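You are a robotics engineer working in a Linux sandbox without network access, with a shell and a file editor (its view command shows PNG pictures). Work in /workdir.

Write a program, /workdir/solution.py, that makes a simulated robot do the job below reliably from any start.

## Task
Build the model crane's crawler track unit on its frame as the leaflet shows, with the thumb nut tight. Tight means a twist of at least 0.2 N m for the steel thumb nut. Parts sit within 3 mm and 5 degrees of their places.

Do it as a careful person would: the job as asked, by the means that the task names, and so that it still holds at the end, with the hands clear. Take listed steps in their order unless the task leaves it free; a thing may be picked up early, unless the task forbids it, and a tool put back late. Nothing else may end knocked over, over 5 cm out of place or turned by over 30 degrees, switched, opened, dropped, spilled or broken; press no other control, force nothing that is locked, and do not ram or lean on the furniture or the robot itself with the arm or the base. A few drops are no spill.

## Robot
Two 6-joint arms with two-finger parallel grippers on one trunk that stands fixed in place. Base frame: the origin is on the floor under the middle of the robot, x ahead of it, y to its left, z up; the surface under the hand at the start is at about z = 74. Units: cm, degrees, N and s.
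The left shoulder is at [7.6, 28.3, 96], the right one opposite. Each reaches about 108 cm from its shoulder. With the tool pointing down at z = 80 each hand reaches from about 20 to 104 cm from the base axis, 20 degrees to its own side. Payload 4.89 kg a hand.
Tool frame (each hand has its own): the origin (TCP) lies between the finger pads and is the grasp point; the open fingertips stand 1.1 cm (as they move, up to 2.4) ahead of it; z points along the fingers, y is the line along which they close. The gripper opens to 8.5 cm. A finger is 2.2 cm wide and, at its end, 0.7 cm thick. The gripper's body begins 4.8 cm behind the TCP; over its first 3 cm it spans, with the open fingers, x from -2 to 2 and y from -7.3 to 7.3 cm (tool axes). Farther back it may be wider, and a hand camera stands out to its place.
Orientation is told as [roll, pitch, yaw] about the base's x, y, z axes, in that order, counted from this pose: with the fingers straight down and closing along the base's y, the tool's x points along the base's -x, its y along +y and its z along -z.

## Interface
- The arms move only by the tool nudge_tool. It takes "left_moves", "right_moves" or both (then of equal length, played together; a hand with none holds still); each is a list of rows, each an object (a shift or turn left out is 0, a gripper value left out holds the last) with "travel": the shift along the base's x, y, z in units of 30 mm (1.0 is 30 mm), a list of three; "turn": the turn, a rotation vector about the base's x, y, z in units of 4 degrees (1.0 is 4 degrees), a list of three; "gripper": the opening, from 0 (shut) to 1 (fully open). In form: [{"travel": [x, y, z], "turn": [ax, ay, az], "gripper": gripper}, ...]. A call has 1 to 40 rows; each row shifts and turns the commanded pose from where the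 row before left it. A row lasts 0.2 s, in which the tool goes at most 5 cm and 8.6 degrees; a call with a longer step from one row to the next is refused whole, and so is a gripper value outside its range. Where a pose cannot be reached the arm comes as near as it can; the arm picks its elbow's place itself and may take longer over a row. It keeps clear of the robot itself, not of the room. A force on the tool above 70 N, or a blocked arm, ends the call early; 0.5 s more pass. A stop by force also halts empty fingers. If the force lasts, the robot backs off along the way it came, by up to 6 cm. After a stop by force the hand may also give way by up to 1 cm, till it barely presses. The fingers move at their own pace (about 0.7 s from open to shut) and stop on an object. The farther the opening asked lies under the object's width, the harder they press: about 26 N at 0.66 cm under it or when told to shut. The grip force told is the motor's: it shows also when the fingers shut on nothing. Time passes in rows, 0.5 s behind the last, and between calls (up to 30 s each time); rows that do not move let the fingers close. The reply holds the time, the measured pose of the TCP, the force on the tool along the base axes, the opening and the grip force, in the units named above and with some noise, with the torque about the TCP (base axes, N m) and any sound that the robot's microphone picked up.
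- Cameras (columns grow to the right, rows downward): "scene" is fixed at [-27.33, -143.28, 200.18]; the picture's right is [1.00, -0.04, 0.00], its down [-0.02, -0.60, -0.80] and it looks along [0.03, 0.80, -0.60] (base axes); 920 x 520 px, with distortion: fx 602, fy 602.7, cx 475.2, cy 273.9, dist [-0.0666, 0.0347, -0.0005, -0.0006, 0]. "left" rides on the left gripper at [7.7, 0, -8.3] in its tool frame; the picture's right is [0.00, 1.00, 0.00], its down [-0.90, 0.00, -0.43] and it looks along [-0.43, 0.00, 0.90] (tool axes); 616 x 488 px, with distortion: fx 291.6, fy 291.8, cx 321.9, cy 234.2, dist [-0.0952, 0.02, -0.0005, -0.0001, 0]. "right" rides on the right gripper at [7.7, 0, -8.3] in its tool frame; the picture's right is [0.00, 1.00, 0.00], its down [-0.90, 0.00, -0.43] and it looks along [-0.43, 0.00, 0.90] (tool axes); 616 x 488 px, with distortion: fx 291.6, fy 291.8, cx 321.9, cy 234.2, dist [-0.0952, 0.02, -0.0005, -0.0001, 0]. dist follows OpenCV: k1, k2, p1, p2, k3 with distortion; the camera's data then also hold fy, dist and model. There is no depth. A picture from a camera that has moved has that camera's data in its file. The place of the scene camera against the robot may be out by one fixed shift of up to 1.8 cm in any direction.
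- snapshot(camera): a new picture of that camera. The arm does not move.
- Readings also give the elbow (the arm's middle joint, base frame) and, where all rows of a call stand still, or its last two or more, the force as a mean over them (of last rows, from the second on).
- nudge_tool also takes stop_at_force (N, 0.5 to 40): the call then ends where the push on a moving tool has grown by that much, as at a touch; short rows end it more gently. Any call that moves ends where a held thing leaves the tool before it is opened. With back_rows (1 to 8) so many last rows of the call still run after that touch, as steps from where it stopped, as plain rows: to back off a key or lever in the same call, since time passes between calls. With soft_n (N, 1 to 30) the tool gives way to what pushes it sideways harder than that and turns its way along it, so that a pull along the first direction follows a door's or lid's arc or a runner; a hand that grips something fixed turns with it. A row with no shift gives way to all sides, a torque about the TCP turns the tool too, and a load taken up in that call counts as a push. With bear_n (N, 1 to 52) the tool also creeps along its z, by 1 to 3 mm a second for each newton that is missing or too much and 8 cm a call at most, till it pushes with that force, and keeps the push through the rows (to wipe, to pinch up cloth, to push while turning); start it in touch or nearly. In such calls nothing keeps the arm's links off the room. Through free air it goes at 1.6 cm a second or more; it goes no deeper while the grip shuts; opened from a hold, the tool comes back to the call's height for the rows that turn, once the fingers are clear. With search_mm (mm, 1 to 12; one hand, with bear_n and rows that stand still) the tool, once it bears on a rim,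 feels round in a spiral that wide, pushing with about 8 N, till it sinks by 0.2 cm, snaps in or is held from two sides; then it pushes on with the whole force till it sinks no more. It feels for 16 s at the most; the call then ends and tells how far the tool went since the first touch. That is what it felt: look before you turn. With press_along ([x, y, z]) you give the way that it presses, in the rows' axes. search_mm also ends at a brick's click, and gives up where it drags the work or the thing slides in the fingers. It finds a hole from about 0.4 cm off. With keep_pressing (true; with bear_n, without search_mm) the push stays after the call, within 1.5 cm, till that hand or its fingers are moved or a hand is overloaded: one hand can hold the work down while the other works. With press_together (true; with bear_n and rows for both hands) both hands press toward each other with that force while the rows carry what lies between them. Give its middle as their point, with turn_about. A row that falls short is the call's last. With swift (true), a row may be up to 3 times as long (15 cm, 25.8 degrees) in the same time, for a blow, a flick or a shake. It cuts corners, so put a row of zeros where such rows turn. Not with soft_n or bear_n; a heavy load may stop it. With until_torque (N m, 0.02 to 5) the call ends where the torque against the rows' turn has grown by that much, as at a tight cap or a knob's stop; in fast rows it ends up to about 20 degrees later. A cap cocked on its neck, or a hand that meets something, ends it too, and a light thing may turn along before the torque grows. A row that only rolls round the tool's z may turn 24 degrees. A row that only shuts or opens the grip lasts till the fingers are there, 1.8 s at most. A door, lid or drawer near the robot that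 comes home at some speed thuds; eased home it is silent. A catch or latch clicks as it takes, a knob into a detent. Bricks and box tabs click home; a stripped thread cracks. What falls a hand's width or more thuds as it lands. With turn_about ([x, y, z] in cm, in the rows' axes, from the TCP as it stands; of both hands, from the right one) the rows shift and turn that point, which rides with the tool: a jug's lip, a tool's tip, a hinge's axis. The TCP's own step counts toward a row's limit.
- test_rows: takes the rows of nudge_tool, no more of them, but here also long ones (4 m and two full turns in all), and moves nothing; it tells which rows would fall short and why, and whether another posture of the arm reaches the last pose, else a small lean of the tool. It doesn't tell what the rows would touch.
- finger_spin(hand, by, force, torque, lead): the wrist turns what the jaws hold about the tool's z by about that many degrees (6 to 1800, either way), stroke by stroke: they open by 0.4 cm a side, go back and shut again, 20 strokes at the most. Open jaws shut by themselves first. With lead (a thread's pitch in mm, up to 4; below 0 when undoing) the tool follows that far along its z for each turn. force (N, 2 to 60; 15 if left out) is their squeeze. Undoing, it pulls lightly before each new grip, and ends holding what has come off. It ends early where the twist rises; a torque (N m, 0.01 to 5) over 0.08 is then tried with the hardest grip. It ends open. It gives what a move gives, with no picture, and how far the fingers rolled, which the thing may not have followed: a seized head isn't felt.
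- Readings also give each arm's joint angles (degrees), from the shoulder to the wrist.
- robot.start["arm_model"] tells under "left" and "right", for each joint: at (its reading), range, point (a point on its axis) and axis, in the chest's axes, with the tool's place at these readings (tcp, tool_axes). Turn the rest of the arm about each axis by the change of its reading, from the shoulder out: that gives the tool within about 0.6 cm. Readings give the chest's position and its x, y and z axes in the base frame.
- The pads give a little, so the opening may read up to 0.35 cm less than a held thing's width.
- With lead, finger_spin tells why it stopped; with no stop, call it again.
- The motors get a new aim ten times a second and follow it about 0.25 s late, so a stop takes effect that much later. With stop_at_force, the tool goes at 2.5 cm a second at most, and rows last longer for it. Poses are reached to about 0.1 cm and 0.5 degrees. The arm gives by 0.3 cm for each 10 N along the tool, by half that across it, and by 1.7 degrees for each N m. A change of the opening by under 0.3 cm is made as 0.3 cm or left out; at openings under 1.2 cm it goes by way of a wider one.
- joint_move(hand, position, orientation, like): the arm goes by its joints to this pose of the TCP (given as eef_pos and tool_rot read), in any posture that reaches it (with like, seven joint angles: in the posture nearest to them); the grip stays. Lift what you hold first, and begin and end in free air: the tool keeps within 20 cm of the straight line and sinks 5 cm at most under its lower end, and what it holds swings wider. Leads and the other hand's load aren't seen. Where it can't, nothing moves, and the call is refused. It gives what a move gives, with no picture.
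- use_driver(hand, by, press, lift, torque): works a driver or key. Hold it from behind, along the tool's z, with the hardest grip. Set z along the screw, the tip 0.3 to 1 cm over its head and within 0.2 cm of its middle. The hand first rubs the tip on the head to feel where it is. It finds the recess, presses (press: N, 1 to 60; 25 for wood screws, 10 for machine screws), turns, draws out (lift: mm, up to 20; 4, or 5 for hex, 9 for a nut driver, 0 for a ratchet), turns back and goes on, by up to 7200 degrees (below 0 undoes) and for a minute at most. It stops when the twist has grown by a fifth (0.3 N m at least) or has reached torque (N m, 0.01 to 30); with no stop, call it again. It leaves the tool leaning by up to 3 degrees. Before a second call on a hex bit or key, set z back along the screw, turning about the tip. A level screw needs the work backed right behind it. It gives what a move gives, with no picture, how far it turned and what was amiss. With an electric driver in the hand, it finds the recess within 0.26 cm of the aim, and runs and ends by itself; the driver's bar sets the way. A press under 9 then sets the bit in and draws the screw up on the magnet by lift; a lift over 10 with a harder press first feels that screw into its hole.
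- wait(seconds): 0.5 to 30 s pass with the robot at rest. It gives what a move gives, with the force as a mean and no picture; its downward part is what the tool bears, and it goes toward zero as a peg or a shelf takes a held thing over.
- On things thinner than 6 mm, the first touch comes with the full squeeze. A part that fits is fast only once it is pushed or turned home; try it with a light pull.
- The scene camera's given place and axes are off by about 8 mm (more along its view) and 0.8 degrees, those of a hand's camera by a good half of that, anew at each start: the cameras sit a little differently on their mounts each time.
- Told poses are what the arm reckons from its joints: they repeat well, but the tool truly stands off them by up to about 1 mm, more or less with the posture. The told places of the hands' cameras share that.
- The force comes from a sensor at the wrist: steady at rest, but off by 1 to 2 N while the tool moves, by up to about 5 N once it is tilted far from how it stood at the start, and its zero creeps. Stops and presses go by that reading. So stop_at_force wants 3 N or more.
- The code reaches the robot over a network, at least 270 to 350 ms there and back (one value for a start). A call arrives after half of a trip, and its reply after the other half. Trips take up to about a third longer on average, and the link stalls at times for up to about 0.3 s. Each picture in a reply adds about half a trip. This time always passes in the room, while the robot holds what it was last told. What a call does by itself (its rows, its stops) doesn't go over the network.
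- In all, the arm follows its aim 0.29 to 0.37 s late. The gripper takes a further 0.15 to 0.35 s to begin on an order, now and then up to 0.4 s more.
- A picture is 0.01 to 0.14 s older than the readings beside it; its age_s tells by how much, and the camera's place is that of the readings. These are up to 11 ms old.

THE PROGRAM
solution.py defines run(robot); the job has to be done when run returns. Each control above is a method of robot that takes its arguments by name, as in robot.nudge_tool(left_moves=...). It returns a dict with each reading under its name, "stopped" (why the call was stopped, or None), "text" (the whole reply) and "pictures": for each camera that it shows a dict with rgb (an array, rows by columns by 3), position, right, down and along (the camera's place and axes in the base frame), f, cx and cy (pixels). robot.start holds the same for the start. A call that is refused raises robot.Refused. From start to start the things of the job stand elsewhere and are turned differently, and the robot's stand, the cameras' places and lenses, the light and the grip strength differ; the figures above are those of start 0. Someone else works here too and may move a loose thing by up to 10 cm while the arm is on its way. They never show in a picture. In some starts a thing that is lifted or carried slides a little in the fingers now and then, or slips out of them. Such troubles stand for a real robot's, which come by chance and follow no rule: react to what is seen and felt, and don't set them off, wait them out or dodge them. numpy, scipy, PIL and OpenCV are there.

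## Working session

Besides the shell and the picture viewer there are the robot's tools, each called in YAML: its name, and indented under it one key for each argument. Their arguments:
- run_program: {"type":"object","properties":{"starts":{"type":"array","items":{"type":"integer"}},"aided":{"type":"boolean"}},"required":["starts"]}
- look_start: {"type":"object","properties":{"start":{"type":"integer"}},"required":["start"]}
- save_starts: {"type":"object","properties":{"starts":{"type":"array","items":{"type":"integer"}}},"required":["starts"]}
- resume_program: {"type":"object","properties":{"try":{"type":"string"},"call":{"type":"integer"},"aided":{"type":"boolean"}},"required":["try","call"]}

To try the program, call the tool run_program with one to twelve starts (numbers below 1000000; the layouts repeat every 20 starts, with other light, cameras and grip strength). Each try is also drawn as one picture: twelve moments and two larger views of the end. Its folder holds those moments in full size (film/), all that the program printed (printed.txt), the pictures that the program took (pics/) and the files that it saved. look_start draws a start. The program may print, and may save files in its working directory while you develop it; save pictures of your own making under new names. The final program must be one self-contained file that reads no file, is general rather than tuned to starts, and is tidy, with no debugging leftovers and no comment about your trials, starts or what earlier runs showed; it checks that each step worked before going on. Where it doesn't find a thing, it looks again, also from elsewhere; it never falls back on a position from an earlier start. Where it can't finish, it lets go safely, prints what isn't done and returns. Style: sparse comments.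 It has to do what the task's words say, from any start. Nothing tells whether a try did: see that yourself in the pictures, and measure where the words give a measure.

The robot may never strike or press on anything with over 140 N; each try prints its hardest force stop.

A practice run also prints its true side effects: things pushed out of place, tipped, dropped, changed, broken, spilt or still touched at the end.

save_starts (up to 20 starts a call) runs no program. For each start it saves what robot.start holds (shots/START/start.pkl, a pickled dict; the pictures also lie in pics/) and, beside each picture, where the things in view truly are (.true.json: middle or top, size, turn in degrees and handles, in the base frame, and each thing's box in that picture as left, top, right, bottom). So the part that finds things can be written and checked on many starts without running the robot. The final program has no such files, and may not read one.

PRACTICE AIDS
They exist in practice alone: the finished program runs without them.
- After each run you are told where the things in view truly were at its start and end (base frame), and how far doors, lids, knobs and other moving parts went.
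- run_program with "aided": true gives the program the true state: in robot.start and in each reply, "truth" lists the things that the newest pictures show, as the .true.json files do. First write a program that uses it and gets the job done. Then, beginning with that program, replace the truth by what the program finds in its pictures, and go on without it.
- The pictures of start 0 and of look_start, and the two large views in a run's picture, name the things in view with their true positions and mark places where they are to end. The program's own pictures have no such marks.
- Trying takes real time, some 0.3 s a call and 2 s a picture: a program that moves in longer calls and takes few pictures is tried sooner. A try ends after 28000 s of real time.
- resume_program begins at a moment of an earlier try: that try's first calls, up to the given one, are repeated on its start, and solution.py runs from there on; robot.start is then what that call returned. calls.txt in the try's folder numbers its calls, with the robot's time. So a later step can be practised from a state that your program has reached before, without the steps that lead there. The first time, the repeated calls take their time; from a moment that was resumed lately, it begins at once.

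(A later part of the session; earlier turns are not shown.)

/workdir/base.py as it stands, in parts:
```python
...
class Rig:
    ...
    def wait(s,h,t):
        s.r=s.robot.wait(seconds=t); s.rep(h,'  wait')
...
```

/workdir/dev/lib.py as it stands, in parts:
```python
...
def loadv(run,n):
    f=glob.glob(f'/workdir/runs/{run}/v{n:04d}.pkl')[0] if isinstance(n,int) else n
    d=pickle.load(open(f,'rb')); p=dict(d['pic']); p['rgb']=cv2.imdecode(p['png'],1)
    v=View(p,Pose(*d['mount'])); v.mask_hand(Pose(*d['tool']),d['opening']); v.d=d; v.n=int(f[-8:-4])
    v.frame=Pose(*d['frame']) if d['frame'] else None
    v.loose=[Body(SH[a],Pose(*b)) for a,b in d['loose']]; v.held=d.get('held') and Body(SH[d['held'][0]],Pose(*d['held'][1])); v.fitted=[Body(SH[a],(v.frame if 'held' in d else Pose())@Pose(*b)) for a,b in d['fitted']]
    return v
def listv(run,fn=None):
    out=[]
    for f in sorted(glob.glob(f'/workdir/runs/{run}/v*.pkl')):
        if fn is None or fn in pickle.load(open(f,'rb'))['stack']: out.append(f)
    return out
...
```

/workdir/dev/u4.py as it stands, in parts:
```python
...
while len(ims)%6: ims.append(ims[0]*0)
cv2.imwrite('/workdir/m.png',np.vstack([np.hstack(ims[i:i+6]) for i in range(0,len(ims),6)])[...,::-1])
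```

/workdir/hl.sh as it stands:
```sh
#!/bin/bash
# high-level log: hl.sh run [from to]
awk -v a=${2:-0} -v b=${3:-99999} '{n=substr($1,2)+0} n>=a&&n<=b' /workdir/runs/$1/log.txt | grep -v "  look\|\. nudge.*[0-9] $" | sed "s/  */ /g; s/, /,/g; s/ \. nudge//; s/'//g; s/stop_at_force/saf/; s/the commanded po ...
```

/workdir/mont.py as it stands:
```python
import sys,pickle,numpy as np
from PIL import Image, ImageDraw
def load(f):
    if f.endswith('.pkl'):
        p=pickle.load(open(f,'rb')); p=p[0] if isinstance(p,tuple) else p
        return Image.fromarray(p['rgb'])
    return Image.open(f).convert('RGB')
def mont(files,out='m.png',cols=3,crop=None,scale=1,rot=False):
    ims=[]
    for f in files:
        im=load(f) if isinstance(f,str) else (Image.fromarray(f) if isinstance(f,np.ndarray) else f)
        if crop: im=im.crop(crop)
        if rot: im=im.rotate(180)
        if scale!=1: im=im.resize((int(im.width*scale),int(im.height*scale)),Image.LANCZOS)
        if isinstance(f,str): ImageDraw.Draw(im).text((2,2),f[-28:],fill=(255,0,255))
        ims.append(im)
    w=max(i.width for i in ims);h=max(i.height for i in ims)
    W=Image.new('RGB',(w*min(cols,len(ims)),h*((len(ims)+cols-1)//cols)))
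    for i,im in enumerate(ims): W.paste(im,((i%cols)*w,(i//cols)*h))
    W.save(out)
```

run_program:
  starts: [40,41,42,43,44,45,46,47,48,49,50,51]

```text
start 40: the program ran to its end; ended at 754 s after 267 calls; force stops 0; side effects: none; picture: runs/019_start40/film.png
truly, at the start (base frame, cm): drive sprocket middle [48.6, -2.1, 76.2], turned -91.0 degrees; idler wheel middle [66.9, 17.3, 76.2], turned -41.0 degrees; road wheel middle [51.1, 18.6, 76.2], turned -17.0 degrees; road wheel middle [47.5, 12.2, 75.7], turned 127.0 degrees; crawler track middle [66.6, 2.6, 76.2], turned -84.0 degrees; guard plate middle [62.0, -20.3, 76.4], turned 0.0 degrees; steel thumb nut middle [50.9, -16.1, 76.0], turned 119.0 degrees; teal club t-shirt middle [70.1, 38.1, 77.8], its own corners (two of the hem, then the upper outer ends) [[61.9, 39.4, 74.2], [71.1, 40.8, 74.1], [72.0, 28.1, 74.1], [64.5, 45.7, 74.1]], the middle of its top edge [79.1, 32.2, 74.1], 16% lying open; track frame middle [57.5, -3.5, 77.5], turned -90.0 degrees; track kit board middle [61.0, -3.5, 75.0], turned -90.0 degrees; track leaflet middle [85.1, -3.3, 87.3], turned -90.0 degrees; teal club t-shirt middle [70.4, -50.7, 77.5], its own corners (two of the hem, then the upper outer ends) [[73.0, -55.0, 74.1], [69.3, -51.0, 74.1], [72.9, -39.7, 74.1], [73.8, -47.7, 74.1]], the middle of its top edge [72.3, -48.3, 80.6], 16% lying open
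truly, at the end (base frame, cm): drive sprocket middle [57.5, 2.9, 76.8], turned -90.0 degrees; idler wheel middle [57.5, -9.7, 76.8], turned -65.0 degrees; road wheel middle [57.0, -1.4, 76.8], turned -70.0 degrees; road wheel middle [57.0, -5.5, 76.8], turned -151.0 degrees; crawler track middle [57.5, -3.5, 76.8], turned -90.0 degrees; guard plate middle [58.0, -3.4, 78.2], turned -91.0 degrees; steel thumb nut middle [58.6, -3.5, 79.3], turned 97.0 degrees; folded club t-shirt middle [39.0, -71.3, 77.1], turned -89.0 degrees; folded club t-shirt middle [39.8, -70.8, 75.0], turned -91.0 degrees; teal club t-shirt middle [70.1, 38.1, 77.8], its own corners (two of the hem, then the upper outer ends) [[61.9, 39.4, 74.2], [71.1, 40.8, 74.1], [72.0, 28.1, 74.1], [64.5, 45.7, 74.1]], the middle of its top edge [79.1, 32.2, 74.1], 16% lying open; teal club t-shirt middle [70.4, -50.7, 77.5], its own corners (two of the hem, then the upper outer ends) [[73.0, -55.0, 74.1], [69.3, -51.0, 74.1], [72.9, -39.7, 74.1], [73.8, -47.7, 74.1]], the middle of its top edge [72.3, -48.3, 80.6], 16% lying open
The track unit is built and the thumb nut is tight.

start 41: the program ran to its end; ended at 882 s after 297 calls; force stops 0; side effects: none; picture: runs/019_start41/film.png
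truly, at the start (base frame, cm): drive sprocket middle [52.6, 9.7, 75.8], turned 111.0 degrees; idler wheel middle [71.0, 25.3, 76.2], turned 16.0 degrees; road wheel middle [61.4, 32.3, 76.2], turned 78.0 degrees; road wheel middle [52.4, 31.7, 75.6], turned -19.0 degrees; crawler track middle [73.0, 6.5, 76.2], turned -90.0 degrees; guard plate middle [67.0, -10.3, 76.4], turned 0.0 degrees; steel thumb nut middle [55.0, -0.8, 76.0], turned 29.0 degrees; teal club t-shirt middle [75.1, 48.1, 77.8], its own corners (two of the hem, then the upper outer ends) [[66.9, 49.4, 74.2], [76.1, 50.8, 74.1], [77.0, 38.1, 74.1], [69.5, 55.7, 74.1]], the middle of its top edge [84.1, 42.2, 74.1], 16% lying open; teal club t-shirt middle [75.4, -40.7, 77.5], its own corners (two of the hem, then the upper outer ends) [[78.0, -45.0, 74.1], [74.3, -41.0, 74.1], [77.9, -29.7, 74.1], [78.8, -37.7, 74.1]], the middle of its top edge [77.3, -38.3, 80.6], 16% lying open; track frame middle [62.5, 6.5, 77.5], turned -90.0 degrees; track kit board middle [66.0, 6.5, 75.0], turned -90.0 degrees; track leaflet middle [91.7, 4.0, 87.3], turned -93.0 degrees
truly, at the end (base frame, cm): drive sprocket middle [62.5, 12.7, 76.8], turned 90.0 degrees; idler wheel middle [62.5, 0.2, 76.8], turned 25.0 degrees; road wheel middle [62.0, 4.4, 76.8], turned -19.0 degrees; road wheel middle [62.0, 8.6, 76.8], turned 173.0 degrees; crawler track middle [62.5, 6.4, 76.8], turned -90.0 degrees; guard plate middle [63.0, 6.4, 78.2], turned -91.0 degrees; steel thumb nut middle [63.6, 6.4, 79.3], turned 16.0 degrees; folded club t-shirt middle [44.0, -61.3, 77.1], turned -89.0 degrees; folded club t-shirt middle [44.8, -60.8, 75.0], turned -91.0 degrees; teal club t-shirt middle [75.1, 48.1, 77.8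], its own corners (two of the hem, then the upper outer ends) [[66.9, 49.4, 74.2], [76.1, 50.8, 74.1], [77.0, 38.1, 74.1], [69.5, 55.7, 74.1]], the middle of its top edge [84.1, 42.2, 74.1], 16% lying open; teal club t-shirt middle [75.4, -40.7, 77.5], its own corners (two of the hem, then the upper outer ends) [[78.0, -45.0, 74.1], [74.3, -41.0, 74.1], [77.9, -29.7, 74.1], [78.8, -37.7, 74.1]], the middle of its top edge [77.3, -38.3, 80.6], 16% lying open
The track unit is built and the thumb nut is tight.

start 42: the program ran to its end; ended at 769 s after 276 calls; force stops 0; side effects: none; picture: runs/019_start42/film.png
truly, at the start (base frame, cm): drive sprocket middle [52.2, 36.0, 76.2], turned 68.0 degrees; idler wheel middle [74.5, -1.3, 75.8], turned 103.0 degrees; road wheel middle [46.6, 18.4, 75.6], turned 91.0 degrees; road wheel middle [47.3, 7.5, 75.6], turned -15.0 degrees; crawler track middle [68.0, 11.5, 76.2], turned -90.0 degrees; guard plate middle [62.0, -5.3, 76.4], turned 0.0 degrees; steel thumb nut middle [55.0, -11.7, 76.0], turned -90.0 degrees; teal club t-shirt middle [70.4, -35.6, 77.5], its own corners (two of the hem, then the upper outer ends) [[73.0, -39.9, 74.1], [69.3, -36.0, 74.1], [72.9, -24.6, 74.1], [73.8, -32.7, 74.1]], the middle of its top edge [72.3, -33.3, 80.6], 16% lying open; teal club t-shirt middle [70.1, 53.2, 77.8], its own corners (two of the hem, then the upper outer ends) [[61.9, 54.4, 74.2], [71.1, 55.8, 74.1], [72.0, 43.2, 74.1], [64.5, 60.7, 74.1]], the middle of its top edge [79.1, 47.2, 74.1], 16% lying open; track kit board middle [61.0, 11.5, 75.0], turned -90.0 degrees; track frame middle [57.5, 11.5, 77.5], turned -90.0 degrees; track leaflet middle [87.4, 11.4, 87.3], turned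 -90.0 degrees
truly, at the end (base frame, cm): drive sprocket middle [57.5, 17.8, 76.8], turned 0.0 degrees; idler wheel middle [57.4, 5.2, 76.8], turned 45.0 degrees; road wheel middle [57.0, 9.4, 76.8], turned 160.0 degrees; road wheel middle [57.0, 13.6, 76.8], turned -81.0 degrees; crawler track middle [57.5, 11.5, 76.8], turned -90.0 degrees; guard plate middle [58.0, 11.5, 78.2], turned -91.0 degrees; steel thumb nut middle [58.6, 11.5, 79.3], turned -106.0 degrees; folded club t-shirt middle [39.0, -56.3, 77.1], turned -89.0 degrees; folded club t-shirt middle [39.9, -55.8, 75.0], turned -91.0 degrees; teal club t-shirt middle [70.1, 53.2, 77.8], its own corners (two of the hem, then the upper outer ends) [[61.9, 54.4, 74.2], [71.1, 55.8, 74.1], [72.0, 43.2, 74.1], [64.5, 60.7, 74.1]], the middle of its top edge [79.1, 47.2, 74.1], 16% lying open; teal club t-shirt middle [70.4, -35.6, 77.5], its own corners (two of the hem, then the upper outer ends) [[73.0, -39.9, 74.1], [69.3, -36.0, 74.1], [72.9, -24.6, 74.1], [73.8, -32.7, 74.1]], the middle of its top edge [72.3, -33.3, 80.6], 16% lying open
truly, parts that move: brown carton front bottom flap turns from 90 (shut) to 0 (open) degrees: 0 at the start, 0 to 0 on the way, 0 at the end
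The track unit is built and the thumb nut is tight.

start 43: the program ran to its end; ended at 791 s after 266 calls; force stops 0; side effects: none; picture: runs/019_start43/film.png
truly, at the start (base frame, cm): drive sprocket middle [62.2, -13.2, 75.7], turned 84.0 degrees; idler wheel middle [86.0, 12.5, 76.2], turned -5.0 degrees; road wheel middle [62.6, 21.1, 75.7], turned 69.0 degrees; road wheel middle [66.4, -4.8, 76.2], turned -179.0 degrees; crawler track middle [83.0, -3.5, 76.2], turned -90.0 degrees; guard plate middle [77.0, -20.3, 76.4], turned 0.0 degrees; steel thumb nut middle [64.4, -24.2, 76.0], turned -89.0 degrees; track frame middle [72.5, -3.5, 77.5], turned -90.0 degrees; track kit board middle [76.0, -3.5, 75.0], turned -90.0 degrees; teal club t-shirt middle [85.4, -50.7, 77.5], its own corners (two of the hem, then the upper outer ends) [[88.0, -55.0, 74.1], [84.3, -51.0, 74.1], [87.9, -39.7, 74.1], [88.8, -47.7, 74.1]], the middle of its top edge [87.3, -48.3, 80.6], 16% lying open
truly, at the end (base frame, cm): drive sprocket middle [72.5, 2.8, 76.8], turned 0.0 degrees; idler wheel middle [72.5, -9.8, 76.8], turned -24.0 degrees; road wheel middle [72.0, -5.6, 76.8], turned 9.0 degrees; road wheel middle [72.0, -1.3, 76.8], turned -81.0 degrees; crawler track middle [72.5, -3.5, 76.8], turned -90.0 degrees; guard plate middle [73.0, -3.4, 78.2], turned -91.0 degrees; steel thumb nut middle [73.6, -3.5, 79.3], turned -101.0 degrees; folded club t-shirt middle [54.0, -71.3, 77.1], turned -89.0 degrees; folded club t-shirt middle [54.8, -70.8, 75.0], turned -91.0 degrees
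The track unit is built and the thumb nut is tight.

start 44: the program ran to its end; ended at 745 s after 261 calls; force stops 0; side effects: none; picture: runs/019_start44/film.png
truly, at the start (base frame, cm): drive sprocket middle [47.1, 10.4, 75.7], turned 87.0 degrees; idler wheel middle [66.5, 10.3, 76.2], turned -50.0 degrees; road wheel middle [46.4, -9.8, 75.6], turned -89.0 degrees; road wheel middle [54.6, 21.9, 76.2], turned 59.0 degrees; crawler track middle [68.0, -3.5, 76.2], turned -90.0 degrees; guard plate middle [62.0, -20.3, 76.4], turned 0.0 degrees; steel thumb nut middle [52.6, -24.6, 76.0], turned 69.0 degrees; track frame middle [57.5, -3.5, 77.5], turned -90.0 degrees; track kit board middle [61.0, -3.5, 75.0], turned -90.0 degrees; teal club t-shirt middle [70.4, -50.7, 77.5], its own corners (two of the hem, then the upper outer ends) [[73.0, -55.0, 74.1], [69.3, -51.0, 74.1], [72.9, -39.7, 74.1], [73.8, -47.7, 74.1]], the middle of its top edge [72.3, -48.3, 80.6], 16% lying open; teal club t-shirt middle [70.1, 38.1, 77.8], its own corners (two of the hem, then the upper outer ends) [[61.9, 39.4, 74.2], [71.1, 40.8, 74.1], [72.0, 28.1, 74.1], [64.5, 45.7, 74.1]], the middle of its top edge [79.1, 32.2, 74.1], 16% lying open; track leaflet middle [86.0, -5.9, 87.3], turned -88.0 degrees
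truly, at the end (base frame, cm): drive sprocket middle [57.5, 2.8, 76.8], turned -1.0 degrees; idler wheel middle [57.5, -9.7, 76.8], turned -66.0 degrees; road wheel middle [57.0, -5.5, 76.8], turned -51.0 degrees; road wheel middle [57.0, -1.3, 76.8], turned -1.0 degrees; crawler track middle [57.6, -3.5, 76.8], turned -90.0 degrees; guard plate middle [58.0, -3.4, 78.2], turned -91.0 degrees; steel thumb nut middle [58.6, -3.5, 79.3], turned 50.0 degrees; folded club t-shirt middle [39.0, -71.3, 77.1], turned -89.0 degrees; folded club t-shirt middle [39.8, -70.8, 75.0], turned -91.0 degrees; teal club t-shirt middle [70.1, 38.1, 77.8], its own corners (two of the hem, then the upper outer ends) [[61.9, 39.4, 74.2], [71.1, 40.8, 74.1], [72.0, 28.1, 74.1], [64.5, 45.7, 74.1]], the middle of its top edge [79.1, 32.2, 74.1], 16% lying open; teal club t-shirt middle [70.4, -50.7, 77.5], its own corners (two of the hem, then the upper outer ends) [[73.0, -55.0, 74.1], [69.3, -51.0, 74.1], [72.9, -39.7, 74.1], [73.8, -47.7, 74.1]], the middle of its top edge [72.3, -48.3, 80.6], 16% lying open
The track unit is built and the thumb nut is tight.

start 45: the program ran to its end; ended at 744 s after 273 calls; force stops 0; side effects: none; picture: runs/019_start45/film.png
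truly, at the start (base frame, cm): drive sprocket middle [47.6, 17.0, 75.8], turned -176.0 degrees; idler wheel middle [63.2, 21.9, 76.2], turned 46.0 degrees; road wheel middle [64.1, 29.3, 76.2], turned -109.0 degrees; road wheel middle [54.6, 19.2, 76.2], turned 54.0 degrees; crawler track middle [68.0, 6.5, 76.2], turned -90.0 degrees; guard plate middle [62.0, -10.3, 76.4], turned 0.0 degrees; steel thumb nut middle [48.8, 0.3, 76.0], turned -58.0 degrees; track frame middle [57.5, 6.5, 77.5], turned -90.0 degrees; track kit board middle [61.0, 6.5, 75.0], turned -90.0 degrees; teal club t-shirt middle [70.1, 48.2, 77.8], its own corners (two of the hem, then the upper outer ends) [[61.9, 49.4, 74.2], [71.1, 50.8, 74.1], [72.0, 38.2, 74.1], [64.5, 55.7, 74.1]], the middle of its top edge [79.1, 42.2, 74.1], 16% lying open; track leaflet middle [87.7, -3.8, 87.3], turned -92.0 degrees; teal club t-shirt middle [70.4, -40.6, 77.5], its own corners (two of the hem, then the upper outer ends) [[73.0, -44.9, 74.1], [69.3, -41.0, 74.1], [72.9, -29.6, 74.1], [73.8, -37.7, 74.1]], the middle of its top edge [72.3, -38.3, 80.6], 16% lying open
truly, at the end (base frame, cm): drive sprocket middle [57.5, 12.8, 76.8], turned 90.0 degrees; idler wheel middle [57.4, 0.2, 76.8], turned 30.0 degrees; road wheel middle [57.0, 8.6, 76.8], turned 179.0 degrees; road wheel middle [57.0, 4.4, 76.8], turned -21.0 degrees; crawler track middle [57.4, 6.5, 76.8], turned -91.0 degrees; guard plate middle [58.0, 6.5, 78.2], turned -91.0 degrees; steel thumb nut middle [58.6, 6.5, 79.3], turned -71.0 degrees; folded club t-shirt middle [39.0, -61.3, 77.1], turned -89.0 degrees; folded club t-shirt middle [39.9, -60.8, 75.0], turned -91.0 degrees; teal club t-shirt middle [70.1, 48.2,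 77.8], its own corners (two of the hem, then the upper outer ends) [[61.9, 49.4, 74.2], [71.1, 50.8, 74.1], [72.0, 38.2, 74.1], [64.5, 55.7, 74.1]], the middle of its top edge [79.1, 42.2, 74.1], 16% lying open; teal club t-shirt middle [70.4, -40.6, 77.5], its own corners (two of the hem, then the upper outer ends) [[73.0, -44.9, 74.1], [69.3, -41.0, 74.1], [72.9, -29.6, 74.1], [73.8, -37.7, 74.1]], the middle of its top edge [72.3, -38.3, 80.6], 16% lying open
The track unit is built and the thumb nut is tight.

start 46: the program ran to its end; ended at 888 s after 345 calls; force stops 0; side effects: none; picture: runs/019_start46/film.png
truly, at the start (base frame, cm): drive sprocket middle [52.4, 25.2, 75.8], turned -12.0 degrees; idler wheel middle [70.5, 15.0, 76.2], turned -16.0 degrees; road wheel middle [69.6, 25.7, 76.2], turned -78.0 degrees; road wheel middle [54.7, 11.5, 76.2], turned -169.0 degrees; crawler track middle [73.0, 1.5, 76.2], turned -90.0 degrees; guard plate middle [67.0, -15.3, 76.4], turned 0.0 degrees; steel thumb nut middle [54.7, 2.1, 76.0], turned 52.0 degrees; track frame middle [62.5, 1.5, 77.5], turned -90.0 degrees; track kit board middle [66.0, 1.5, 75.0], turned -90.0 degrees; teal club t-shirt middle [75.1, 43.1, 77.8], its own corners (two of the hem, then the upper outer ends) [[66.9, 44.4, 74.2], [76.1, 45.8, 74.1], [77.0, 33.1, 74.1], [69.5, 50.7, 74.1]], the middle of its top edge [84.1, 37.2, 74.1], 16% lying open; track leaflet middle [91.4, 7.6, 87.3], turned -93.0 degrees
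truly, at the end (base frame, cm): drive sprocket middle [62.5, 7.9, 76.8], turned -90.0 degrees; idler wheel middle [62.4, -4.7, 76.8], turned -31.0 degrees; road wheel middle [62.0, 3.7, 76.8], turned -141.0 degrees; road wheel middle [62.0, -0.5, 76.8], turned 120.0 degrees; crawler track middle [62.4, 1.6, 76.8], turned -90.0 degrees; guard plate middle [63.0, 1.6, 78.2], turned -91.0 degrees; steel thumb nut middle [63.6, 1.6, 79.3], turned 25.0 degrees; folded club t-shirt middle [44.0, -66.3, 77.1], turned -89.0 degrees; folded club t-shirt middle [44.8, -65.8, 75.0], turned -91.0 degrees; teal club t-shirt middle [75.1, 43.1, 77.8], its own corners (two of the hem, then the upper outer ends) [[66.9, 44.4, 74.2], [76.1, 45.8, 74.1], [77.0, 33.1, 74.1], [69.5, 50.7, 74.1]], the middle of its top edge [84.1, 37.2, 74.1], 16% lying open; teal club t-shirt middle [75.4, -45.7, 77.5], its own corners (two of the hem, then the upper outer ends) [[78.0, -50.0, 74.1], [74.3, -46.0, 74.1], [77.9, -34.7, 74.1], [78.8, -42.7, 74.1]], the middle of its top edge [77.3, -43.3, 80.6], 16% lying open
The track unit is built and the thumb nut is tight.

start 47: the program ran to its end; ended at 701 s after 244 calls; force stops 0; side effects: none; picture: runs/019_start47/film.png
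truly, at the start (base frame, cm): drive sprocket middle [60.6, -18.2, 76.2], turned 178.0 degrees; idler wheel middle [72.0, 12.0, 76.2], turned -90.0 degrees; road wheel middle [59.5, 13.9, 76.2], turned -46.0 degrees; road wheel middle [76.2, 18.6, 76.2], turned 77.0 degrees; crawler track middle [78.0, -3.5, 76.2], turned -90.0 degrees; guard plate middle [72.0, -20.3, 76.4], turned 0.0 degrees; steel thumb nut middle [60.8, -9.3, 76.0], turned -47.0 degrees; teal club t-shirt middle [80.4, -50.7, 77.5], its own corners (two of the hem, then the upper outer ends) [[83.0, -55.0, 74.1], [79.3, -51.0, 74.1], [82.9, -39.7, 74.1], [83.8, -47.7, 74.1]], the middle of its top edge [82.3, -48.3, 80.6], 16% lying open; track frame middle [67.5, -3.5, 77.5], turned -90.0 degrees; track kit board middle [71.0, -3.5, 75.0], turned -90.0 degrees; folded club t-shirt middle [49.0, -71.3, 77.1], turned -89.0 degrees; teal club t-shirt middle [80.1, 38.1, 77.8], its own corners (two of the hem, then the upper outer ends) [[71.9, 39.4, 74.2], [81.1, 40.8, 74.1], [82.0, 28.1, 74.1], [74.5, 45.7, 74.1]], the middle of its top edge [89.1, 32.2, 74.1], 16% lying open; folded club t-shirt middle [49.8, -70.8, 75.0], turned -91.0 degrees; track leaflet middle [98.0, -13.0, 87.3], turned -89.0 degrees
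truly, at the end (base frame, cm): drive sprocket middle [67.6, 2.8, 76.8], turned -90.0 degrees; idler wheel middle [67.5, -9.8, 76.8], turned -111.0 degrees; road wheel middle [67.0, -1.3, 76.8], turned -100.0 degrees; road wheel middle [67.0, -5.6, 76.8], turned 170.0 degrees; crawler track middle [67.5, -3.6, 76.8], turned -90.0 degrees; guard plate middle [68.0, -3.5, 78.2], turned -91.0 degrees; steel thumb nut middle [68.6, -3.5, 79.3], turned -76.0 degrees; folded club t-shirt middle [49.0, -71.3, 77.1], turned -89.0 degrees; folded club t-shirt middle [49.8, -70.8, 75.0], turned -91.0 degrees
The track unit is built and the thumb nut is tight.

start 48: the program ran to its end; ended at 928 s after 361 calls; force stops 0; side effects: none; picture: runs/019_start48/film.png
truly, at the start (base frame, cm): drive sprocket middle [52.5, -9.9, 75.8], turned -64.0 degrees; idler wheel middle [62.7, 4.9, 76.2], turned 138.0 degrees; road wheel middle [74.2, 15.0, 76.2], turned 109.0 degrees; road wheel middle [61.8, 14.0, 76.2], turned 81.0 degrees; crawler track middle [75.9, -5.5, 76.2], turned -80.0 degrees; guard plate middle [67.0, -25.3, 76.4], turned 0.0 degrees; steel thumb nut middle [56.2, 0.6, 76.0], turned -58.0 degrees; teal club t-shirt middle [75.1, 33.2, 77.8], its own corners (two of the hem, then the upper outer ends) [[66.9, 34.5, 74.2], [76.1, 35.9, 74.1], [77.0, 23.2, 74.1], [69.5, 40.7, 74.1]], the middle of its top edge [84.1, 27.2, 74.1], 16% lying open; teal club t-shirt middle [75.4, -55.6, 77.5], its own corners (two of the hem, then the upper outer ends) [[78.1, -59.9, 74.1], [74.3, -56.0, 74.1], [77.9, -44.6, 74.1], [78.8, -52.7, 74.1]], the middle of its top edge [77.3, -53.3, 80.6], 16% lying open; track leaflet middle [92.1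, -10.5, 87.3], turned -91.0 degrees; track frame middle [62.5, -8.5, 77.5], turned -90.0 degrees; track kit board middle [66.0, -8.5, 75.0], turned -90.0 degrees
truly, at the end (base frame, cm): drive sprocket middle [62.6, -2.2, 76.8], turned 0.0 degrees; idler wheel middle [62.5, -14.8, 76.8], turned 143.0 degrees; road wheel middle [62.1, -6.4, 76.8], turned 49.0 degrees; road wheel middle [62.0, -10.6, 76.8], turned 6.0 degrees; crawler track middle [62.6, -8.5, 76.8], turned -90.0 degrees; guard plate middle [63.0, -8.5, 78.2], turned -91.0 degrees; steel thumb nut middle [63.6, -8.5, 79.3], turned -91.0 degrees; folded club t-shirt middle [44.0, -76.3, 77.1], turned -89.0 degrees; folded club t-shirt middle [44.9, -75.8, 75.0], turned -91.0 degrees; teal club t-shirt middle [75.1, 33.2, 77.8], its own corners (two of the hem, then the upper outer ends) [[66.9, 34.5, 74.2], [76.1, 35.9, 74.1], [77.0, 23.2, 74.1], [69.5, 40.7, 74.1]], the middle of its top edge [84.1, 27.2, 74.1], 16% lying open; teal club t-shirt middle [75.4, -55.6, 77.5], its own corners (two of the hem, then the upper outer ends) [[78.1, -59.9, 74.1], [74.3, -56.0, 74.1], [77.9, -44.6, 74.1], [78.8, -52.7, 74.1]], the middle of its top edge [77.3, -53.3, 80.6], 16% lying open
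The track unit is built and the thumb nut is tight.

start 49: the program ran to its end; ended at 763 s after 267 calls; force stops 0; side effects: none; picture: runs/019_start49/film.png
truly, at the start (base frame, cm): drive sprocket middle [61.0, 20.2, 76.2], turned -95.0 degrees; idler wheel middle [69.8, -1.0, 76.2], turned 32.0 degrees; road wheel middle [55.8, 3.9, 76.2], turned -147.0 degrees; road wheel middle [61.6, 31.5, 76.2], turned 13.0 degrees; crawler track middle [74.0, 21.0, 76.2], turned -89.0 degrees; guard plate middle [67.0, -10.3, 76.4], turned 0.0 degrees; steel thumb nut middle [52.1, -3.4, 75.3], turned 90.0 degrees; track frame middle [62.5, 6.5, 77.5], turned -90.0 degrees; track kit board middle [66.0, 6.5, 75.0], turned -90.0 degrees
truly, at the end (base frame, cm): drive sprocket middle [62.5, 12.9, 76.8], turned -90.0 degrees; idler wheel middle [62.4, 0.3, 76.8], turned 39.0 degrees; road wheel middle [62.0, 4.5, 76.8], turned 150.0 degrees; road wheel middle [62.0, 8.7, 76.8], turned -60.0 degrees; crawler track middle [62.4, 6.5, 76.8], turned -90.0 degrees; guard plate middle [63.0, 6.6, 78.2], turned -91.0 degrees; steel thumb nut middle [63.6, 6.6, 79.3], turned -129.0 degrees; folded club t-shirt middle [44.0, -61.3, 77.1], turned -89.0 degrees; folded club t-shirt middle [44.9, -60.8, 75.0], turned -91.0 degrees; teal club t-shirt middle [75.1, 48.2, 77.8], its own corners (two of the hem, then the upper outer ends) [[66.9, 49.5, 74.2], [76.1, 50.9, 74.1], [77.0, 38.2, 74.1], [69.5, 55.7, 74.1]], the middle of its top edge [84.1, 42.2, 74.1], 16% lying open; teal club t-shirt middle [75.4, -40.6, 77.5], its own corners (two of the hem, then the upper outer ends) [[78.0, -44.9, 74.1], [74.3, -41.0, 74.1], [77.9, -29.6,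 74.1], [78.8, -37.7, 74.1]], the middle of its top edge [77.3, -38.3, 80.6], 16% lying open
The track unit is built and the thumb nut is tight.

start 50: the program ran to its end; ended at 783 s after 277 calls; force stops 0; side effects: none; picture: runs/019_start50/film.png
truly, at the start (base frame, cm): drive sprocket middle [47.6, 7.6, 75.9], turned -172.0 degrees; idler wheel middle [68.4, 18.8, 76.2], turned 12.0 degrees; road wheel middle [49.0, 26.3, 76.2], turned 10.0 degrees; road wheel middle [48.8, 20.9, 76.2], turned -91.0 degrees; crawler track middle [66.3, 3.0, 76.2], turned 89.0 degrees; guard plate middle [62.0, -15.3, 76.4], turned 0.0 degrees; steel thumb nut middle [47.5, -21.9, 75.1], turned -157.0 degrees; teal club t-shirt middle [70.1, 43.1, 77.8], its own corners (two of the hem, then the upper outer ends) [[61.9, 44.4, 74.2], [71.1, 45.8, 74.1], [72.0, 33.1, 74.1], [64.5, 50.7, 74.1]], the middle of its top edge [79.1, 37.2, 74.1], 16% lying open; track frame middle [57.5, 1.5, 77.5], turned -90.0 degrees; track kit board middle [61.0, 1.5, 75.0], turned -90.0 degrees; teal club t-shirt middle [70.4, -45.7, 77.5], its own corners (two of the hem, then the upper outer ends) [[73.0, -50.0, 74.1], [69.3, -46.0, 74.1], [72.9, -34.7, 74.1], [73.8, -42.7, 74.1]], the middle of its top edge [72.3, -43.3, 80.6], 16% lying open; track leaflet middle [87.1, 4.2, 87.3], turned -92.0 degrees
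truly, at the end (base frame, cm): drive sprocket middle [57.5, 7.8, 76.8], turned 90.0 degrees; idler wheel middle [57.5, -4.7, 76.8], turned -10.0 degrees; road wheel middle [57.0, 3.7, 76.8], turned -30.0 degrees; road wheel middle [57.0, -0.5, 76.8], turned -171.0 degrees; crawler track middle [57.4, 1.5, 76.8], turned 90.0 degrees; guard plate middle [58.0, 1.6, 78.2], turned -90.0 degrees; steel thumb nut middle [58.6, 1.5, 79.3], turned -8.0 degrees; folded club t-shirt middle [39.0, -66.3, 77.1], turned -89.0 degrees; folded club t-shirt middle [39.8, -65.8, 75.0], turned -91.0 degrees; teal club t-shirt middle [70.1, 43.1, 77.8], its own corners (two of the hem, then the upper outer ends) [[61.9, 44.4, 74.2], [71.1, 45.8, 74.1], [72.0, 33.1, 74.1], [64.5, 50.7, 74.1]], the middle of its top edge [79.1, 37.2, 74.1], 16% lying open; teal club t-shirt middle [70.4, -45.7, 77.5], its own corners (two of the hem, then the upper outer ends) [[73.0, -50.0, 74.1], [69.3, -46.0, 74.1], [72.9, -34.7, 74.1], [73.8, -42.7, 74.1]], the middle of its top edge [72.3, -43.3, 80.6], 16% lying open
The track unit is built and the thumb nut is tight.

start 51: the program ran to its end; ended at 306 s after 130 calls; force stops 0; side effects: none; picture: runs/019_start51/film.png
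truly, at the start (base frame, cm): drive sprocket middle [51.9, 23.3, 75.6], turned 25.0 degrees; idler wheel middle [76.4, 26.9, 76.2], turned 108.0 degrees; road wheel middle [52.4, 31.3, 75.6], turned -161.0 degrees; road wheel middle [59.9, 31.7, 76.2], turned 35.0 degrees; crawler track middle [73.0, 6.5, 76.2], turned -90.0 degrees; guard plate middle [67.0, -10.3, 76.4], turned 0.0 degrees; steel thumb nut middle [53.7, 7.6, 76.0], turned 118.0 degrees; track frame middle [62.5, 6.5, 77.5], turned -90.0 degrees; track kit board middle [66.0, 6.5, 75.0], turned -90.0 degrees; teal club t-shirt middle [75.1, 48.1, 77.8], its own corners (two of the hem, then the upper outer ends) [[66.9, 49.4, 74.2], [76.1, 50.8, 74.1], [77.0, 38.1, 74.1], [69.5, 55.7, 74.1]], the middle of its top edge [84.1, 42.2, 74.1], 16% lying open; track leaflet middle [91.1, 6.7, 87.3], turned -91.0 degrees
truly, at the end (base frame, cm): idler wheel middle [76.4, 26.9, 76.2], turned 108.0 degrees; road wheel middle [51.3, 31.6, 74.9], turned -163.0 degrees; road wheel middle [59.9, 31.7, 76.2], turned 35.0 degrees; crawler track middle [73.0, 6.5, 76.2], turned -90.0 degrees; guard plate middle [67.0, -10.3, 76.4], turned 0.0 degrees; steel thumb nut middle [53.7, 7.6, 76.0], turned 118.0 degrees; folded club t-shirt middle [44.0, -61.3, 77.1], turned -89.0 degrees; folded club t-shirt middle [44.8, -60.8, 75.0], turned -91.0 degrees; teal club t-shirt middle [75.1, 48.1, 77.8], its own corners (two of the hem, then the upper outer ends) [[66.9, 49.4, 74.2], [76.1, 50.8, 74.1], [77.0, 38.1, 74.1], [69.5, 55.7, 74.1]], the middle of its top edge [84.1, 42.2, 74.1], 16% lying open; teal club t-shirt middle [75.4, -40.7, 77.5], its own corners (two of the hem, then the upper outer ends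) [[78.0, -45.0, 74.1], [74.3, -41.0, 74.1], [77.9, -29.7, 74.1], [78.8, -37.7, 74.1]], the middle of its top edge [77.3, -38.3, 80.6], 16% lying open
Stopped: the drive sprocket was not found.
Not done: fit the drive sprocket, fit the idler wheel, fit the road wheel, fit the road wheel, fit the crawler track, fit the guard plate, fit the thumb nut, tighten the thumb nut.
```

```bash
cd /workdir; python3 chk.py 019 | cut -c1-300
```

```text
019_start40 S:V@76 I R rw T G N  0.49 0.33 0.17 0.06 T 0.01 ~.34 ~.29 ~.31 ~.33 | [267 754] cpu 75.34818
019_start41 S:Vw@74 I:?V@125 R:L@141 Rw rw T G N  0.60 0.44 0.27 0.16 T 0.05 ~.34 ~.32 | [297 881] cpu 71.83006
019_start42 S:Vw@75 I:L@93 I R r:L@155 r T G N  0.52 0.38 0.24 0.11 T 0.12 ~.40 ~.41 | [276 769] cpu 46.75033
019_start43 S:V@74 I Rw r:DL@134 r T G N  0.51 0.39 0.22 0.03 T 0.00 ~.39 ~.38 | [266 790] cpu 53.93561
019_start44 S:V@74 I R r:L@136 r T G N  0.47 0.33 0.22 0.07 T -0.0 ~.45 ~.51 | [261 745] cpu 61.79748
019_start45 S:V@73 I R r T Gw N  0.49 0.40 0.21 0.10 T 0.05 ~.26 ~.26 ~.30 ~.33 | [273 744] cpu 32.18959
019_start46 S:V?Vw@104 I R r T Gw N  0.58 0.44 0.31 0.19 T 0.04 ~.24 ~.24 ~.30 ~.28 ~.30 ~.28 ~.25 ~.26 | [345 887] cpu 47.75939
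019_start47 S:Vw@75 I R r T G N  0.47 0.37 0.18 0.02 T -0.0 ~.34 ~.34 | [244 701] cpu 32.14874
019_start48 S:Vw@75 Iw R r:D@133 r:?V@182 Tw Gw N  0.46 0.26 0.17 0.01 T -0.0 ~.22 ~.27 ~.26 ~.23 ~.23 ~.28 ~.26 ~.24 | [361 928] cpu 58.26443
019_start49 S:V@73 I R r T Gw N:L@206 N  0.54 0.36 0.22 0.11 T 0.02 ~.42 ~.35 | [267 763] cpu 49.61436
019_start50 S:V@75 I R r T Gw N:L@204 N  0.50 0.32 0.16 0.04 T 0.03 ~.28 ~.33 ~.31 | [277 783] cpu 48.49758
019_start51 S:VD@63 ?VVV | [130 306] cpu 54.62474
```

```bash
cd /workdir; ./hl.sh 019_start51 50 130 | cut -c1-420; cd dev; cat > u5.py <<'EOF'
from lib import *
run=sys.argv[1]; ims=[]
for n in map(int,sys.argv[2:]):
    f=min(listv(run),key=lambda f:abs(int(f[-8:-4])-n)); v=loadv(run,f)
    im=cv2.resize(v.rgb,(400,317),interpolation=cv2.INTER_AREA); cv2.putText(im,str(v.n),(2,14),0,0.5,(255,0,0),1); ims.append(im)
while len(ims)%3: ims.append(ims[0]*0)
cv2.imwrite('/workdir/m.png',np.vstack([np.hstack(ims[i:i+3]) for i in range(0,len(ims),3)])[...,::-1])
EOF
python3 u5.py 019_start51 57 62 65 73 75 77 79 81 83 111 113 115
```

```text
[51 117] find_parts -> ((track [73.06 6.51 76.17] n=[-1.5 0.5] yaw=-0.2 s=0.66,guard plate [ 67.05 -10.43 76.13] n=[0.1 0.1] yaw=89.8 s=0.69,sprocket [51.93 23.31 75.58] n=[-22.7 -0.1] yaw=25.2 s=0.84,idler [76.42 26.88 76.25 ] n=[0.2 0.1] yaw=48.3 s=0.95,road
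[55 130] locate (sprocket [51.93 23.31 75.58] n=[-22.7 -0.1] yaw=25.2 s=0.84) -> sprocket [51.94 23.34 75.56] n=[-22.9 0.1] yaw=25.2 s=0.95 
[55 130] plan_pick -> ([51.32 23.34 77.00] n=[-22.9 -0.1] yaw=23.4,5.60) 
[57 133] refine pick sprocket [-10.61 16.80 -0.31] n=[-23.1 0.1] yaw=25.3 s=0.90
[61 142] pick -> True 
[62 142] refine measure_held sprocket [-10.85 16.76 0.47] n=[-22.9 1.1] yaw=25.3 s=0.94
[62 142] HELD sprocket [-0.06 0. 1.55] n=[-0. 0.1] yaw=45.0 s=0.95 => sprocket [0.02 0.02 1.48] n=[-0.2 0.9] yaw=45.1 s=0.94 True
[62 142] plan_seat -> [0. 6.3 0.9] n=[-0. 0.] yaw=0.0 
[63 146] l [62.37,12.67,81.51] [0.8,0.5,-45.3] F [-0.2,0.9,0.0] M [-0.13,-0.01,0.02] w 3.24 0.0 [stopped in row 12 (left hand): the held thing left the tool; 
[63 146] carry -> False 
[63 146] insert (step0) -> False 
[63 146] attempt (step0) -> None 
[71 166] locate (sprocket [62.37 12.73 76.90] n=[ 0.3 -0.1] yaw=-0.2 s=0.94) -> None cpu11
[91 209] find_parts -> ((track [73.06 6.50 76.16] n=[-1.6 0.5] yaw=-0.3 s=0.67,guard plate [ 67.04 -10.47 76.11] n=[0.1 0.2] yaw=89.8 s=0.74,idler [76.44 26.89 76.23 ] n=[0.2 0.1] yaw=48.3 s=0.98,road [51.32 31.60 74.86] n=[0.1 0.1] yaw=17.5 s=0.86,road [59.94
[110 254] find_parts -> ((track [73.09 6.49 76.09] n=[-1.9 0.8] yaw=-0.4 s=0.69,guard plate [ 67.09 -10.61 75.89 ] n=[-0.6 1.8] yaw=90.1 s=0.58,idler [76.44 26.89 76.22 ] n=[0.2 0.1] yaw=48.4 s=0.97,road [59.95 31.70 76.21] n=[0.1 0. ] yaw=34.5 s=0.87,road [51
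[129 297] find_parts -> ((track [73.02 6.53 76.25] n=[-1.5 0.3] yaw=-0.1 s=0.65,guard plate [ 67.05 -10.40 76.20] n=[0.4 0.1] yaw=89.8 s=0.69,idler [76.42 26.89 76.24] n=[0.2 0. ] yaw=48.2 s=0.94,road [51.31 31.59 74.88] n=[0.2 0. ] yaw=17.4 s=0.83,road [59.93
[130 306] cpu 54.62743151
```

View /workdir/m.png

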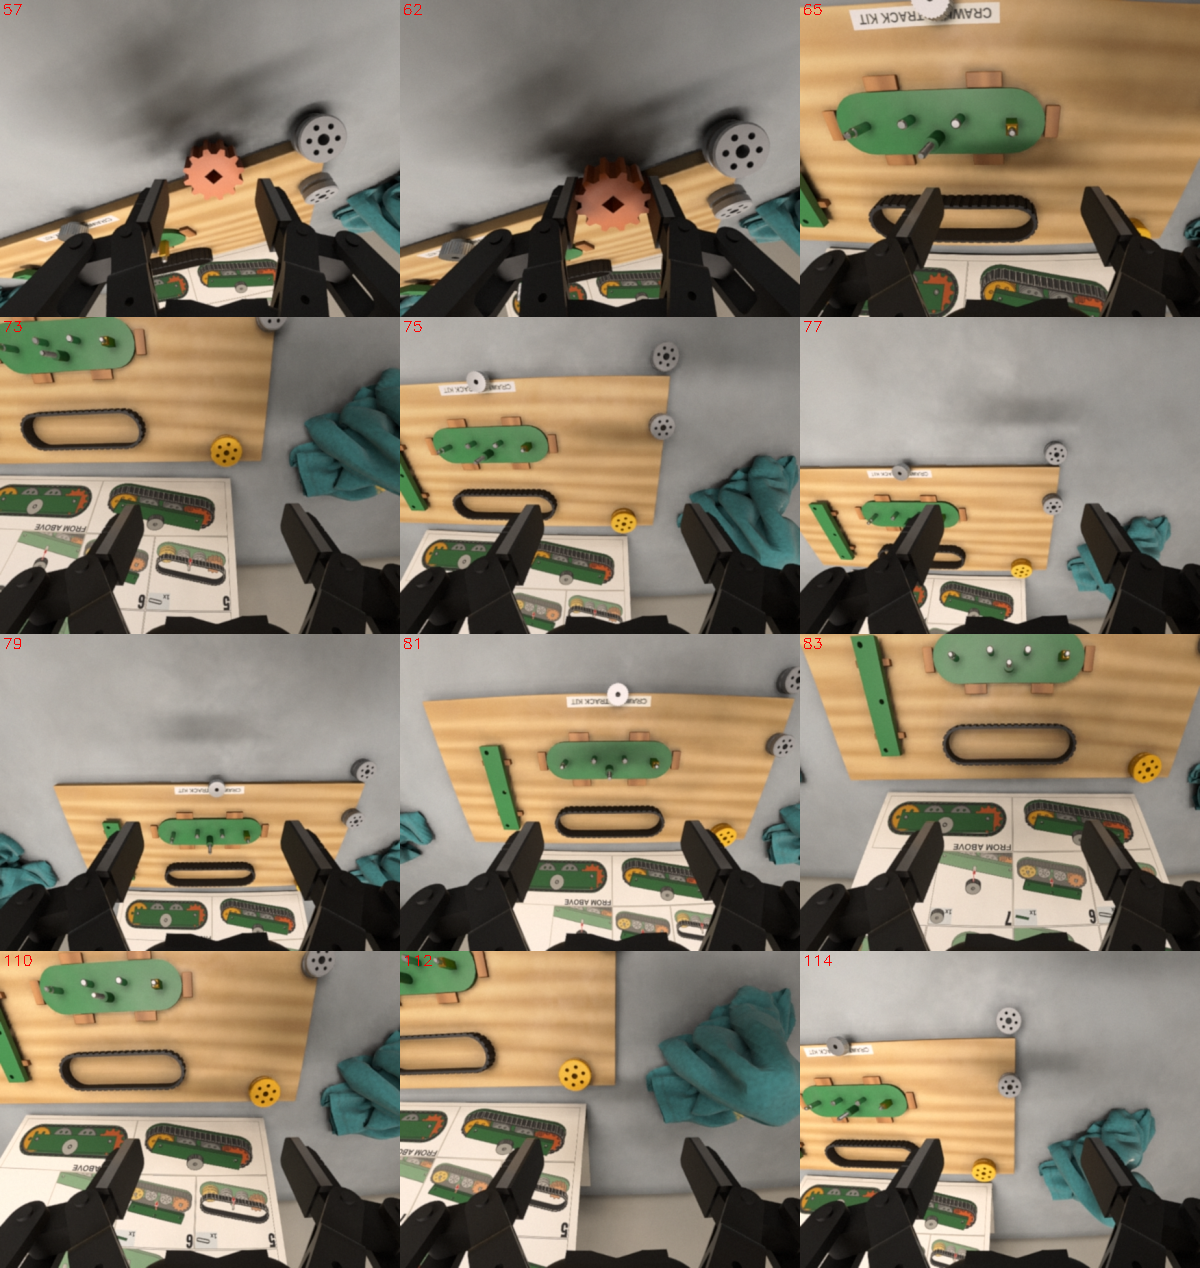

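```bash
cd /workdir && ls runs/019_start51/film; cat > solution.py <<'EOF'
import numpy as np
def run(robot):
    def show(r):
        print([t for t in r['truth'] if 'sprocket' in t['name']])
    show(robot.start)
    for c in ('scene','left','right'): show(robot.snapshot(camera=c))
    robot.nudge_tool(left_moves=[{"travel":[0,0,1.3]}]*12)
    for c in ('scene','left','right'): show(robot.snapshot(camera=c))
    robot.nudge_tool(left_moves=[{"travel":[0,1.3,0]}]*12)
    for c in ('scene','left','right'): show(robot.snapshot(camera=c))
EOF
```

```text
00_0s.png
01_21s.png
02_46s.png
03_59s.png
04_86s.png
05_108s.png
06_134s.png
07_160s.png
08_197s.png
09_225s.png
10_271s.png
11_306s.png
```

resume_program:
  try: "019_start51"
  call: 63
  aided: true

```text
start 51: the program ran to its end; ended at 157 s after 11 calls; force stops 0; side effects: none; picture: runs/020_start51/film.png
truly, at the start (base frame, cm): drive sprocket middle [51.9, 23.3, 75.6], turned 25.0 degrees; idler wheel middle [76.4, 26.9, 76.2], turned 108.0 degrees; road wheel middle [52.4, 31.3, 75.6], turned -161.0 degrees; road wheel middle [59.9, 31.7, 76.2], turned 35.0 degrees; crawler track middle [73.0, 6.5, 76.2], turned -90.0 degrees; guard plate middle [67.0, -10.3, 76.4], turned 0.0 degrees; steel thumb nut middle [53.7, 7.6, 76.0], turned 118.0 degrees; track frame middle [62.5, 6.5, 77.5], turned -90.0 degrees; track kit board middle [66.0, 6.5, 75.0], turned -90.0 degrees; teal club t-shirt middle [75.1, 48.1, 77.8], its own corners (two of the hem, then the upper outer ends) [[66.9, 49.4, 74.2], [76.1, 50.8, 74.1], [77.0, 38.1, 74.1], [69.5, 55.7, 74.1]], the middle of its top edge [84.1, 42.2, 74.1], 16% lying open; track leaflet middle [91.1, 6.7, 87.3], turned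 -91.0 degrees
truly, at the end (base frame, cm): idler wheel middle [76.4, 26.9, 76.2], turned 108.0 degrees; road wheel middle [51.3, 31.6, 74.9], turned -163.0 degrees; road wheel middle [59.9, 31.7, 76.2], turned 35.0 degrees; crawler track middle [73.0, 6.5, 76.2], turned -90.0 degrees; guard plate middle [67.0, -10.3, 76.4], turned 0.0 degrees; steel thumb nut middle [53.7, 7.6, 76.0], turned 118.0 degrees; folded club t-shirt middle [44.0, -61.3, 77.1], turned -89.0 degrees; folded club t-shirt middle [44.8, -60.8, 75.0], turned -91.0 degrees; teal club t-shirt middle [75.4, -40.7, 77.5], its own corners (two of the hem, then the upper outer ends) [[78.0, -45.0, 74.1], [74.3, -41.0, 74.1], [77.9, -29.7, 74.1], [78.8, -37.7, 74.1]], the middle of its top edge [77.3, -38.3, 80.6], 16% lying open
[{'name': 'drive sprocket', 'centre': [55.4, 27.7, 77.5], 'size': [4.4, 4.4, 1.8], 'yaw': -71.0, 'tilt': 90, 'foot_top_z': [74.9, 80.2]}]
[{'name': 'drive sprocket', 'centre': [54.4, 31.1, 77.5], 'size': [4.4, 4.4, 1.8], 'yaw': 107.0, 'tilt': 90, 'foot_top_z': [75.1, 80.0]}]
[{'name': 'drive sprocket', 'centre': [52.7, 38.8, 76.2], 'size': [4.4, 4.4, 1.8], 'yaw': -80.0, 'tilt': 95, 'foot_top_z': [73.4, 79.1]}]
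[{'name': 'drive sprocket', 'centre': [50.9, 49.2, 76.2], 'size': [4.4, 4.4, 1.8], 'yaw': -79.0, 'tilt': 90, 'foot_top_z': [73.3, 79.1]}]
[]
[]
[]
[]
[]
[]
```

```bash
cd /workdir && cat > solution.py <<'EOF'
import numpy as np, cv2
def run(robot):
    ims=[]
    def show(c):
        r=robot.snapshot(camera=c); ims.append(r['pictures'][c]['rgb'])
        print(r[c+'_eef_pos'],[(t['name'],t['centre'],t.get('size'),t.get('tilt')) for t in r['truth'] if not any(k in t['name'] for k in ('wheel','track','teal','guard','nut'))])
    robot.nudge_tool(left_moves=[{"travel":[0,0,1.3]}]*10,right_moves=[{"travel":[0,0,0.5]}]*10)
    robot.nudge_tool(left_moves=[{"travel":[-0.1,1.3,0],"turn":[0,0,45/4/15]}]*15+[{"travel":[0,0,0]}]*10,right_moves=[{"travel":[0.3,-0.5,0]}]*15+[{"travel":[0,0,0]}]*10)
    robot.wait(seconds=10)
    show('right'); show('left')
    cv2.imwrite('wide.png',np.hstack(ims)[...,::-1])
EOF
```

```text
(no output)
```

resume_program:
  try: "019_start51"
  call: 63
  aided: true

```text
start 51: the program crashed; ended at 167 s after 4 calls; force stops 0; side effects: none; picture: runs/021_start51/film.png
truly, at the start (base frame, cm): drive sprocket middle [51.9, 23.3, 75.6], turned 25.0 degrees; idler wheel middle [76.4, 26.9, 76.2], turned 108.0 degrees; road wheel middle [52.4, 31.3, 75.6], turned -161.0 degrees; road wheel middle [59.9, 31.7, 76.2], turned 35.0 degrees; crawler track middle [73.0, 6.5, 76.2], turned -90.0 degrees; guard plate middle [67.0, -10.3, 76.4], turned 0.0 degrees; steel thumb nut middle [53.7, 7.6, 76.0], turned 118.0 degrees; track frame middle [62.5, 6.5, 77.5], turned -90.0 degrees; track kit board middle [66.0, 6.5, 75.0], turned -90.0 degrees; teal club t-shirt middle [75.1, 48.1, 77.8], its own corners (two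 of the hem, then the upper outer ends) [[66.9, 49.4, 74.2], [76.1, 50.8, 74.1], [77.0, 38.1, 74.1], [69.5, 55.7, 74.1]], the middle of its top edge [84.1, 42.2, 74.1], 16% lying open; track leaflet middle [91.1, 6.7, 87.3], turned -91.0 degrees
truly, at the end (base frame, cm): drive sprocket middle [59.7, 14.6, 76.7], turned 8.0 degrees; idler wheel middle [76.4, 26.9, 76.2], turned 108.0 degrees; road wheel middle [52.4, 31.3, 75.6], turned -161.0 degrees; road wheel middle [59.9, 31.7, 76.2], turned 35.0 degrees; crawler track middle [73.0, 6.5, 76.2], turned -90.0 degrees; guard plate middle [67.0, -10.3, 76.4], turned 0.0 degrees; steel thumb nut middle [53.7, 7.6, 76.0], turned 118.0 degrees; folded club t-shirt middle [44.0, -61.3, 77.1], turned -89.0 degrees
Traceback (most recent call last):
  File "solution.py", line 10, in run
    show('right'); show('left')
    ~~~~^^^^^^^^^
  File "solution.py", line 6, in show
    print(r[c+'_eef_pos'],[(t['name'],t['centre'],t.get('size'),t.get('tilt')) for t in r['truth'] if not any(k in t['name'] for k in ('wheel','track','teal','guard','nut'))])
          ~^^^^^^^^^^^^^^
KeyError: 'right_eef_pos'
```

View /workdir/runs/021_start51/wide.png

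```text
The path /workdir/runs/021_start51/wide.png does not exist. Please provide a valid path.
```

```bash
cd /workdir && sed -i "s/print(r\[c+'_eef_pos'\],/print(/" solution.py
```

```text
(no output)
```

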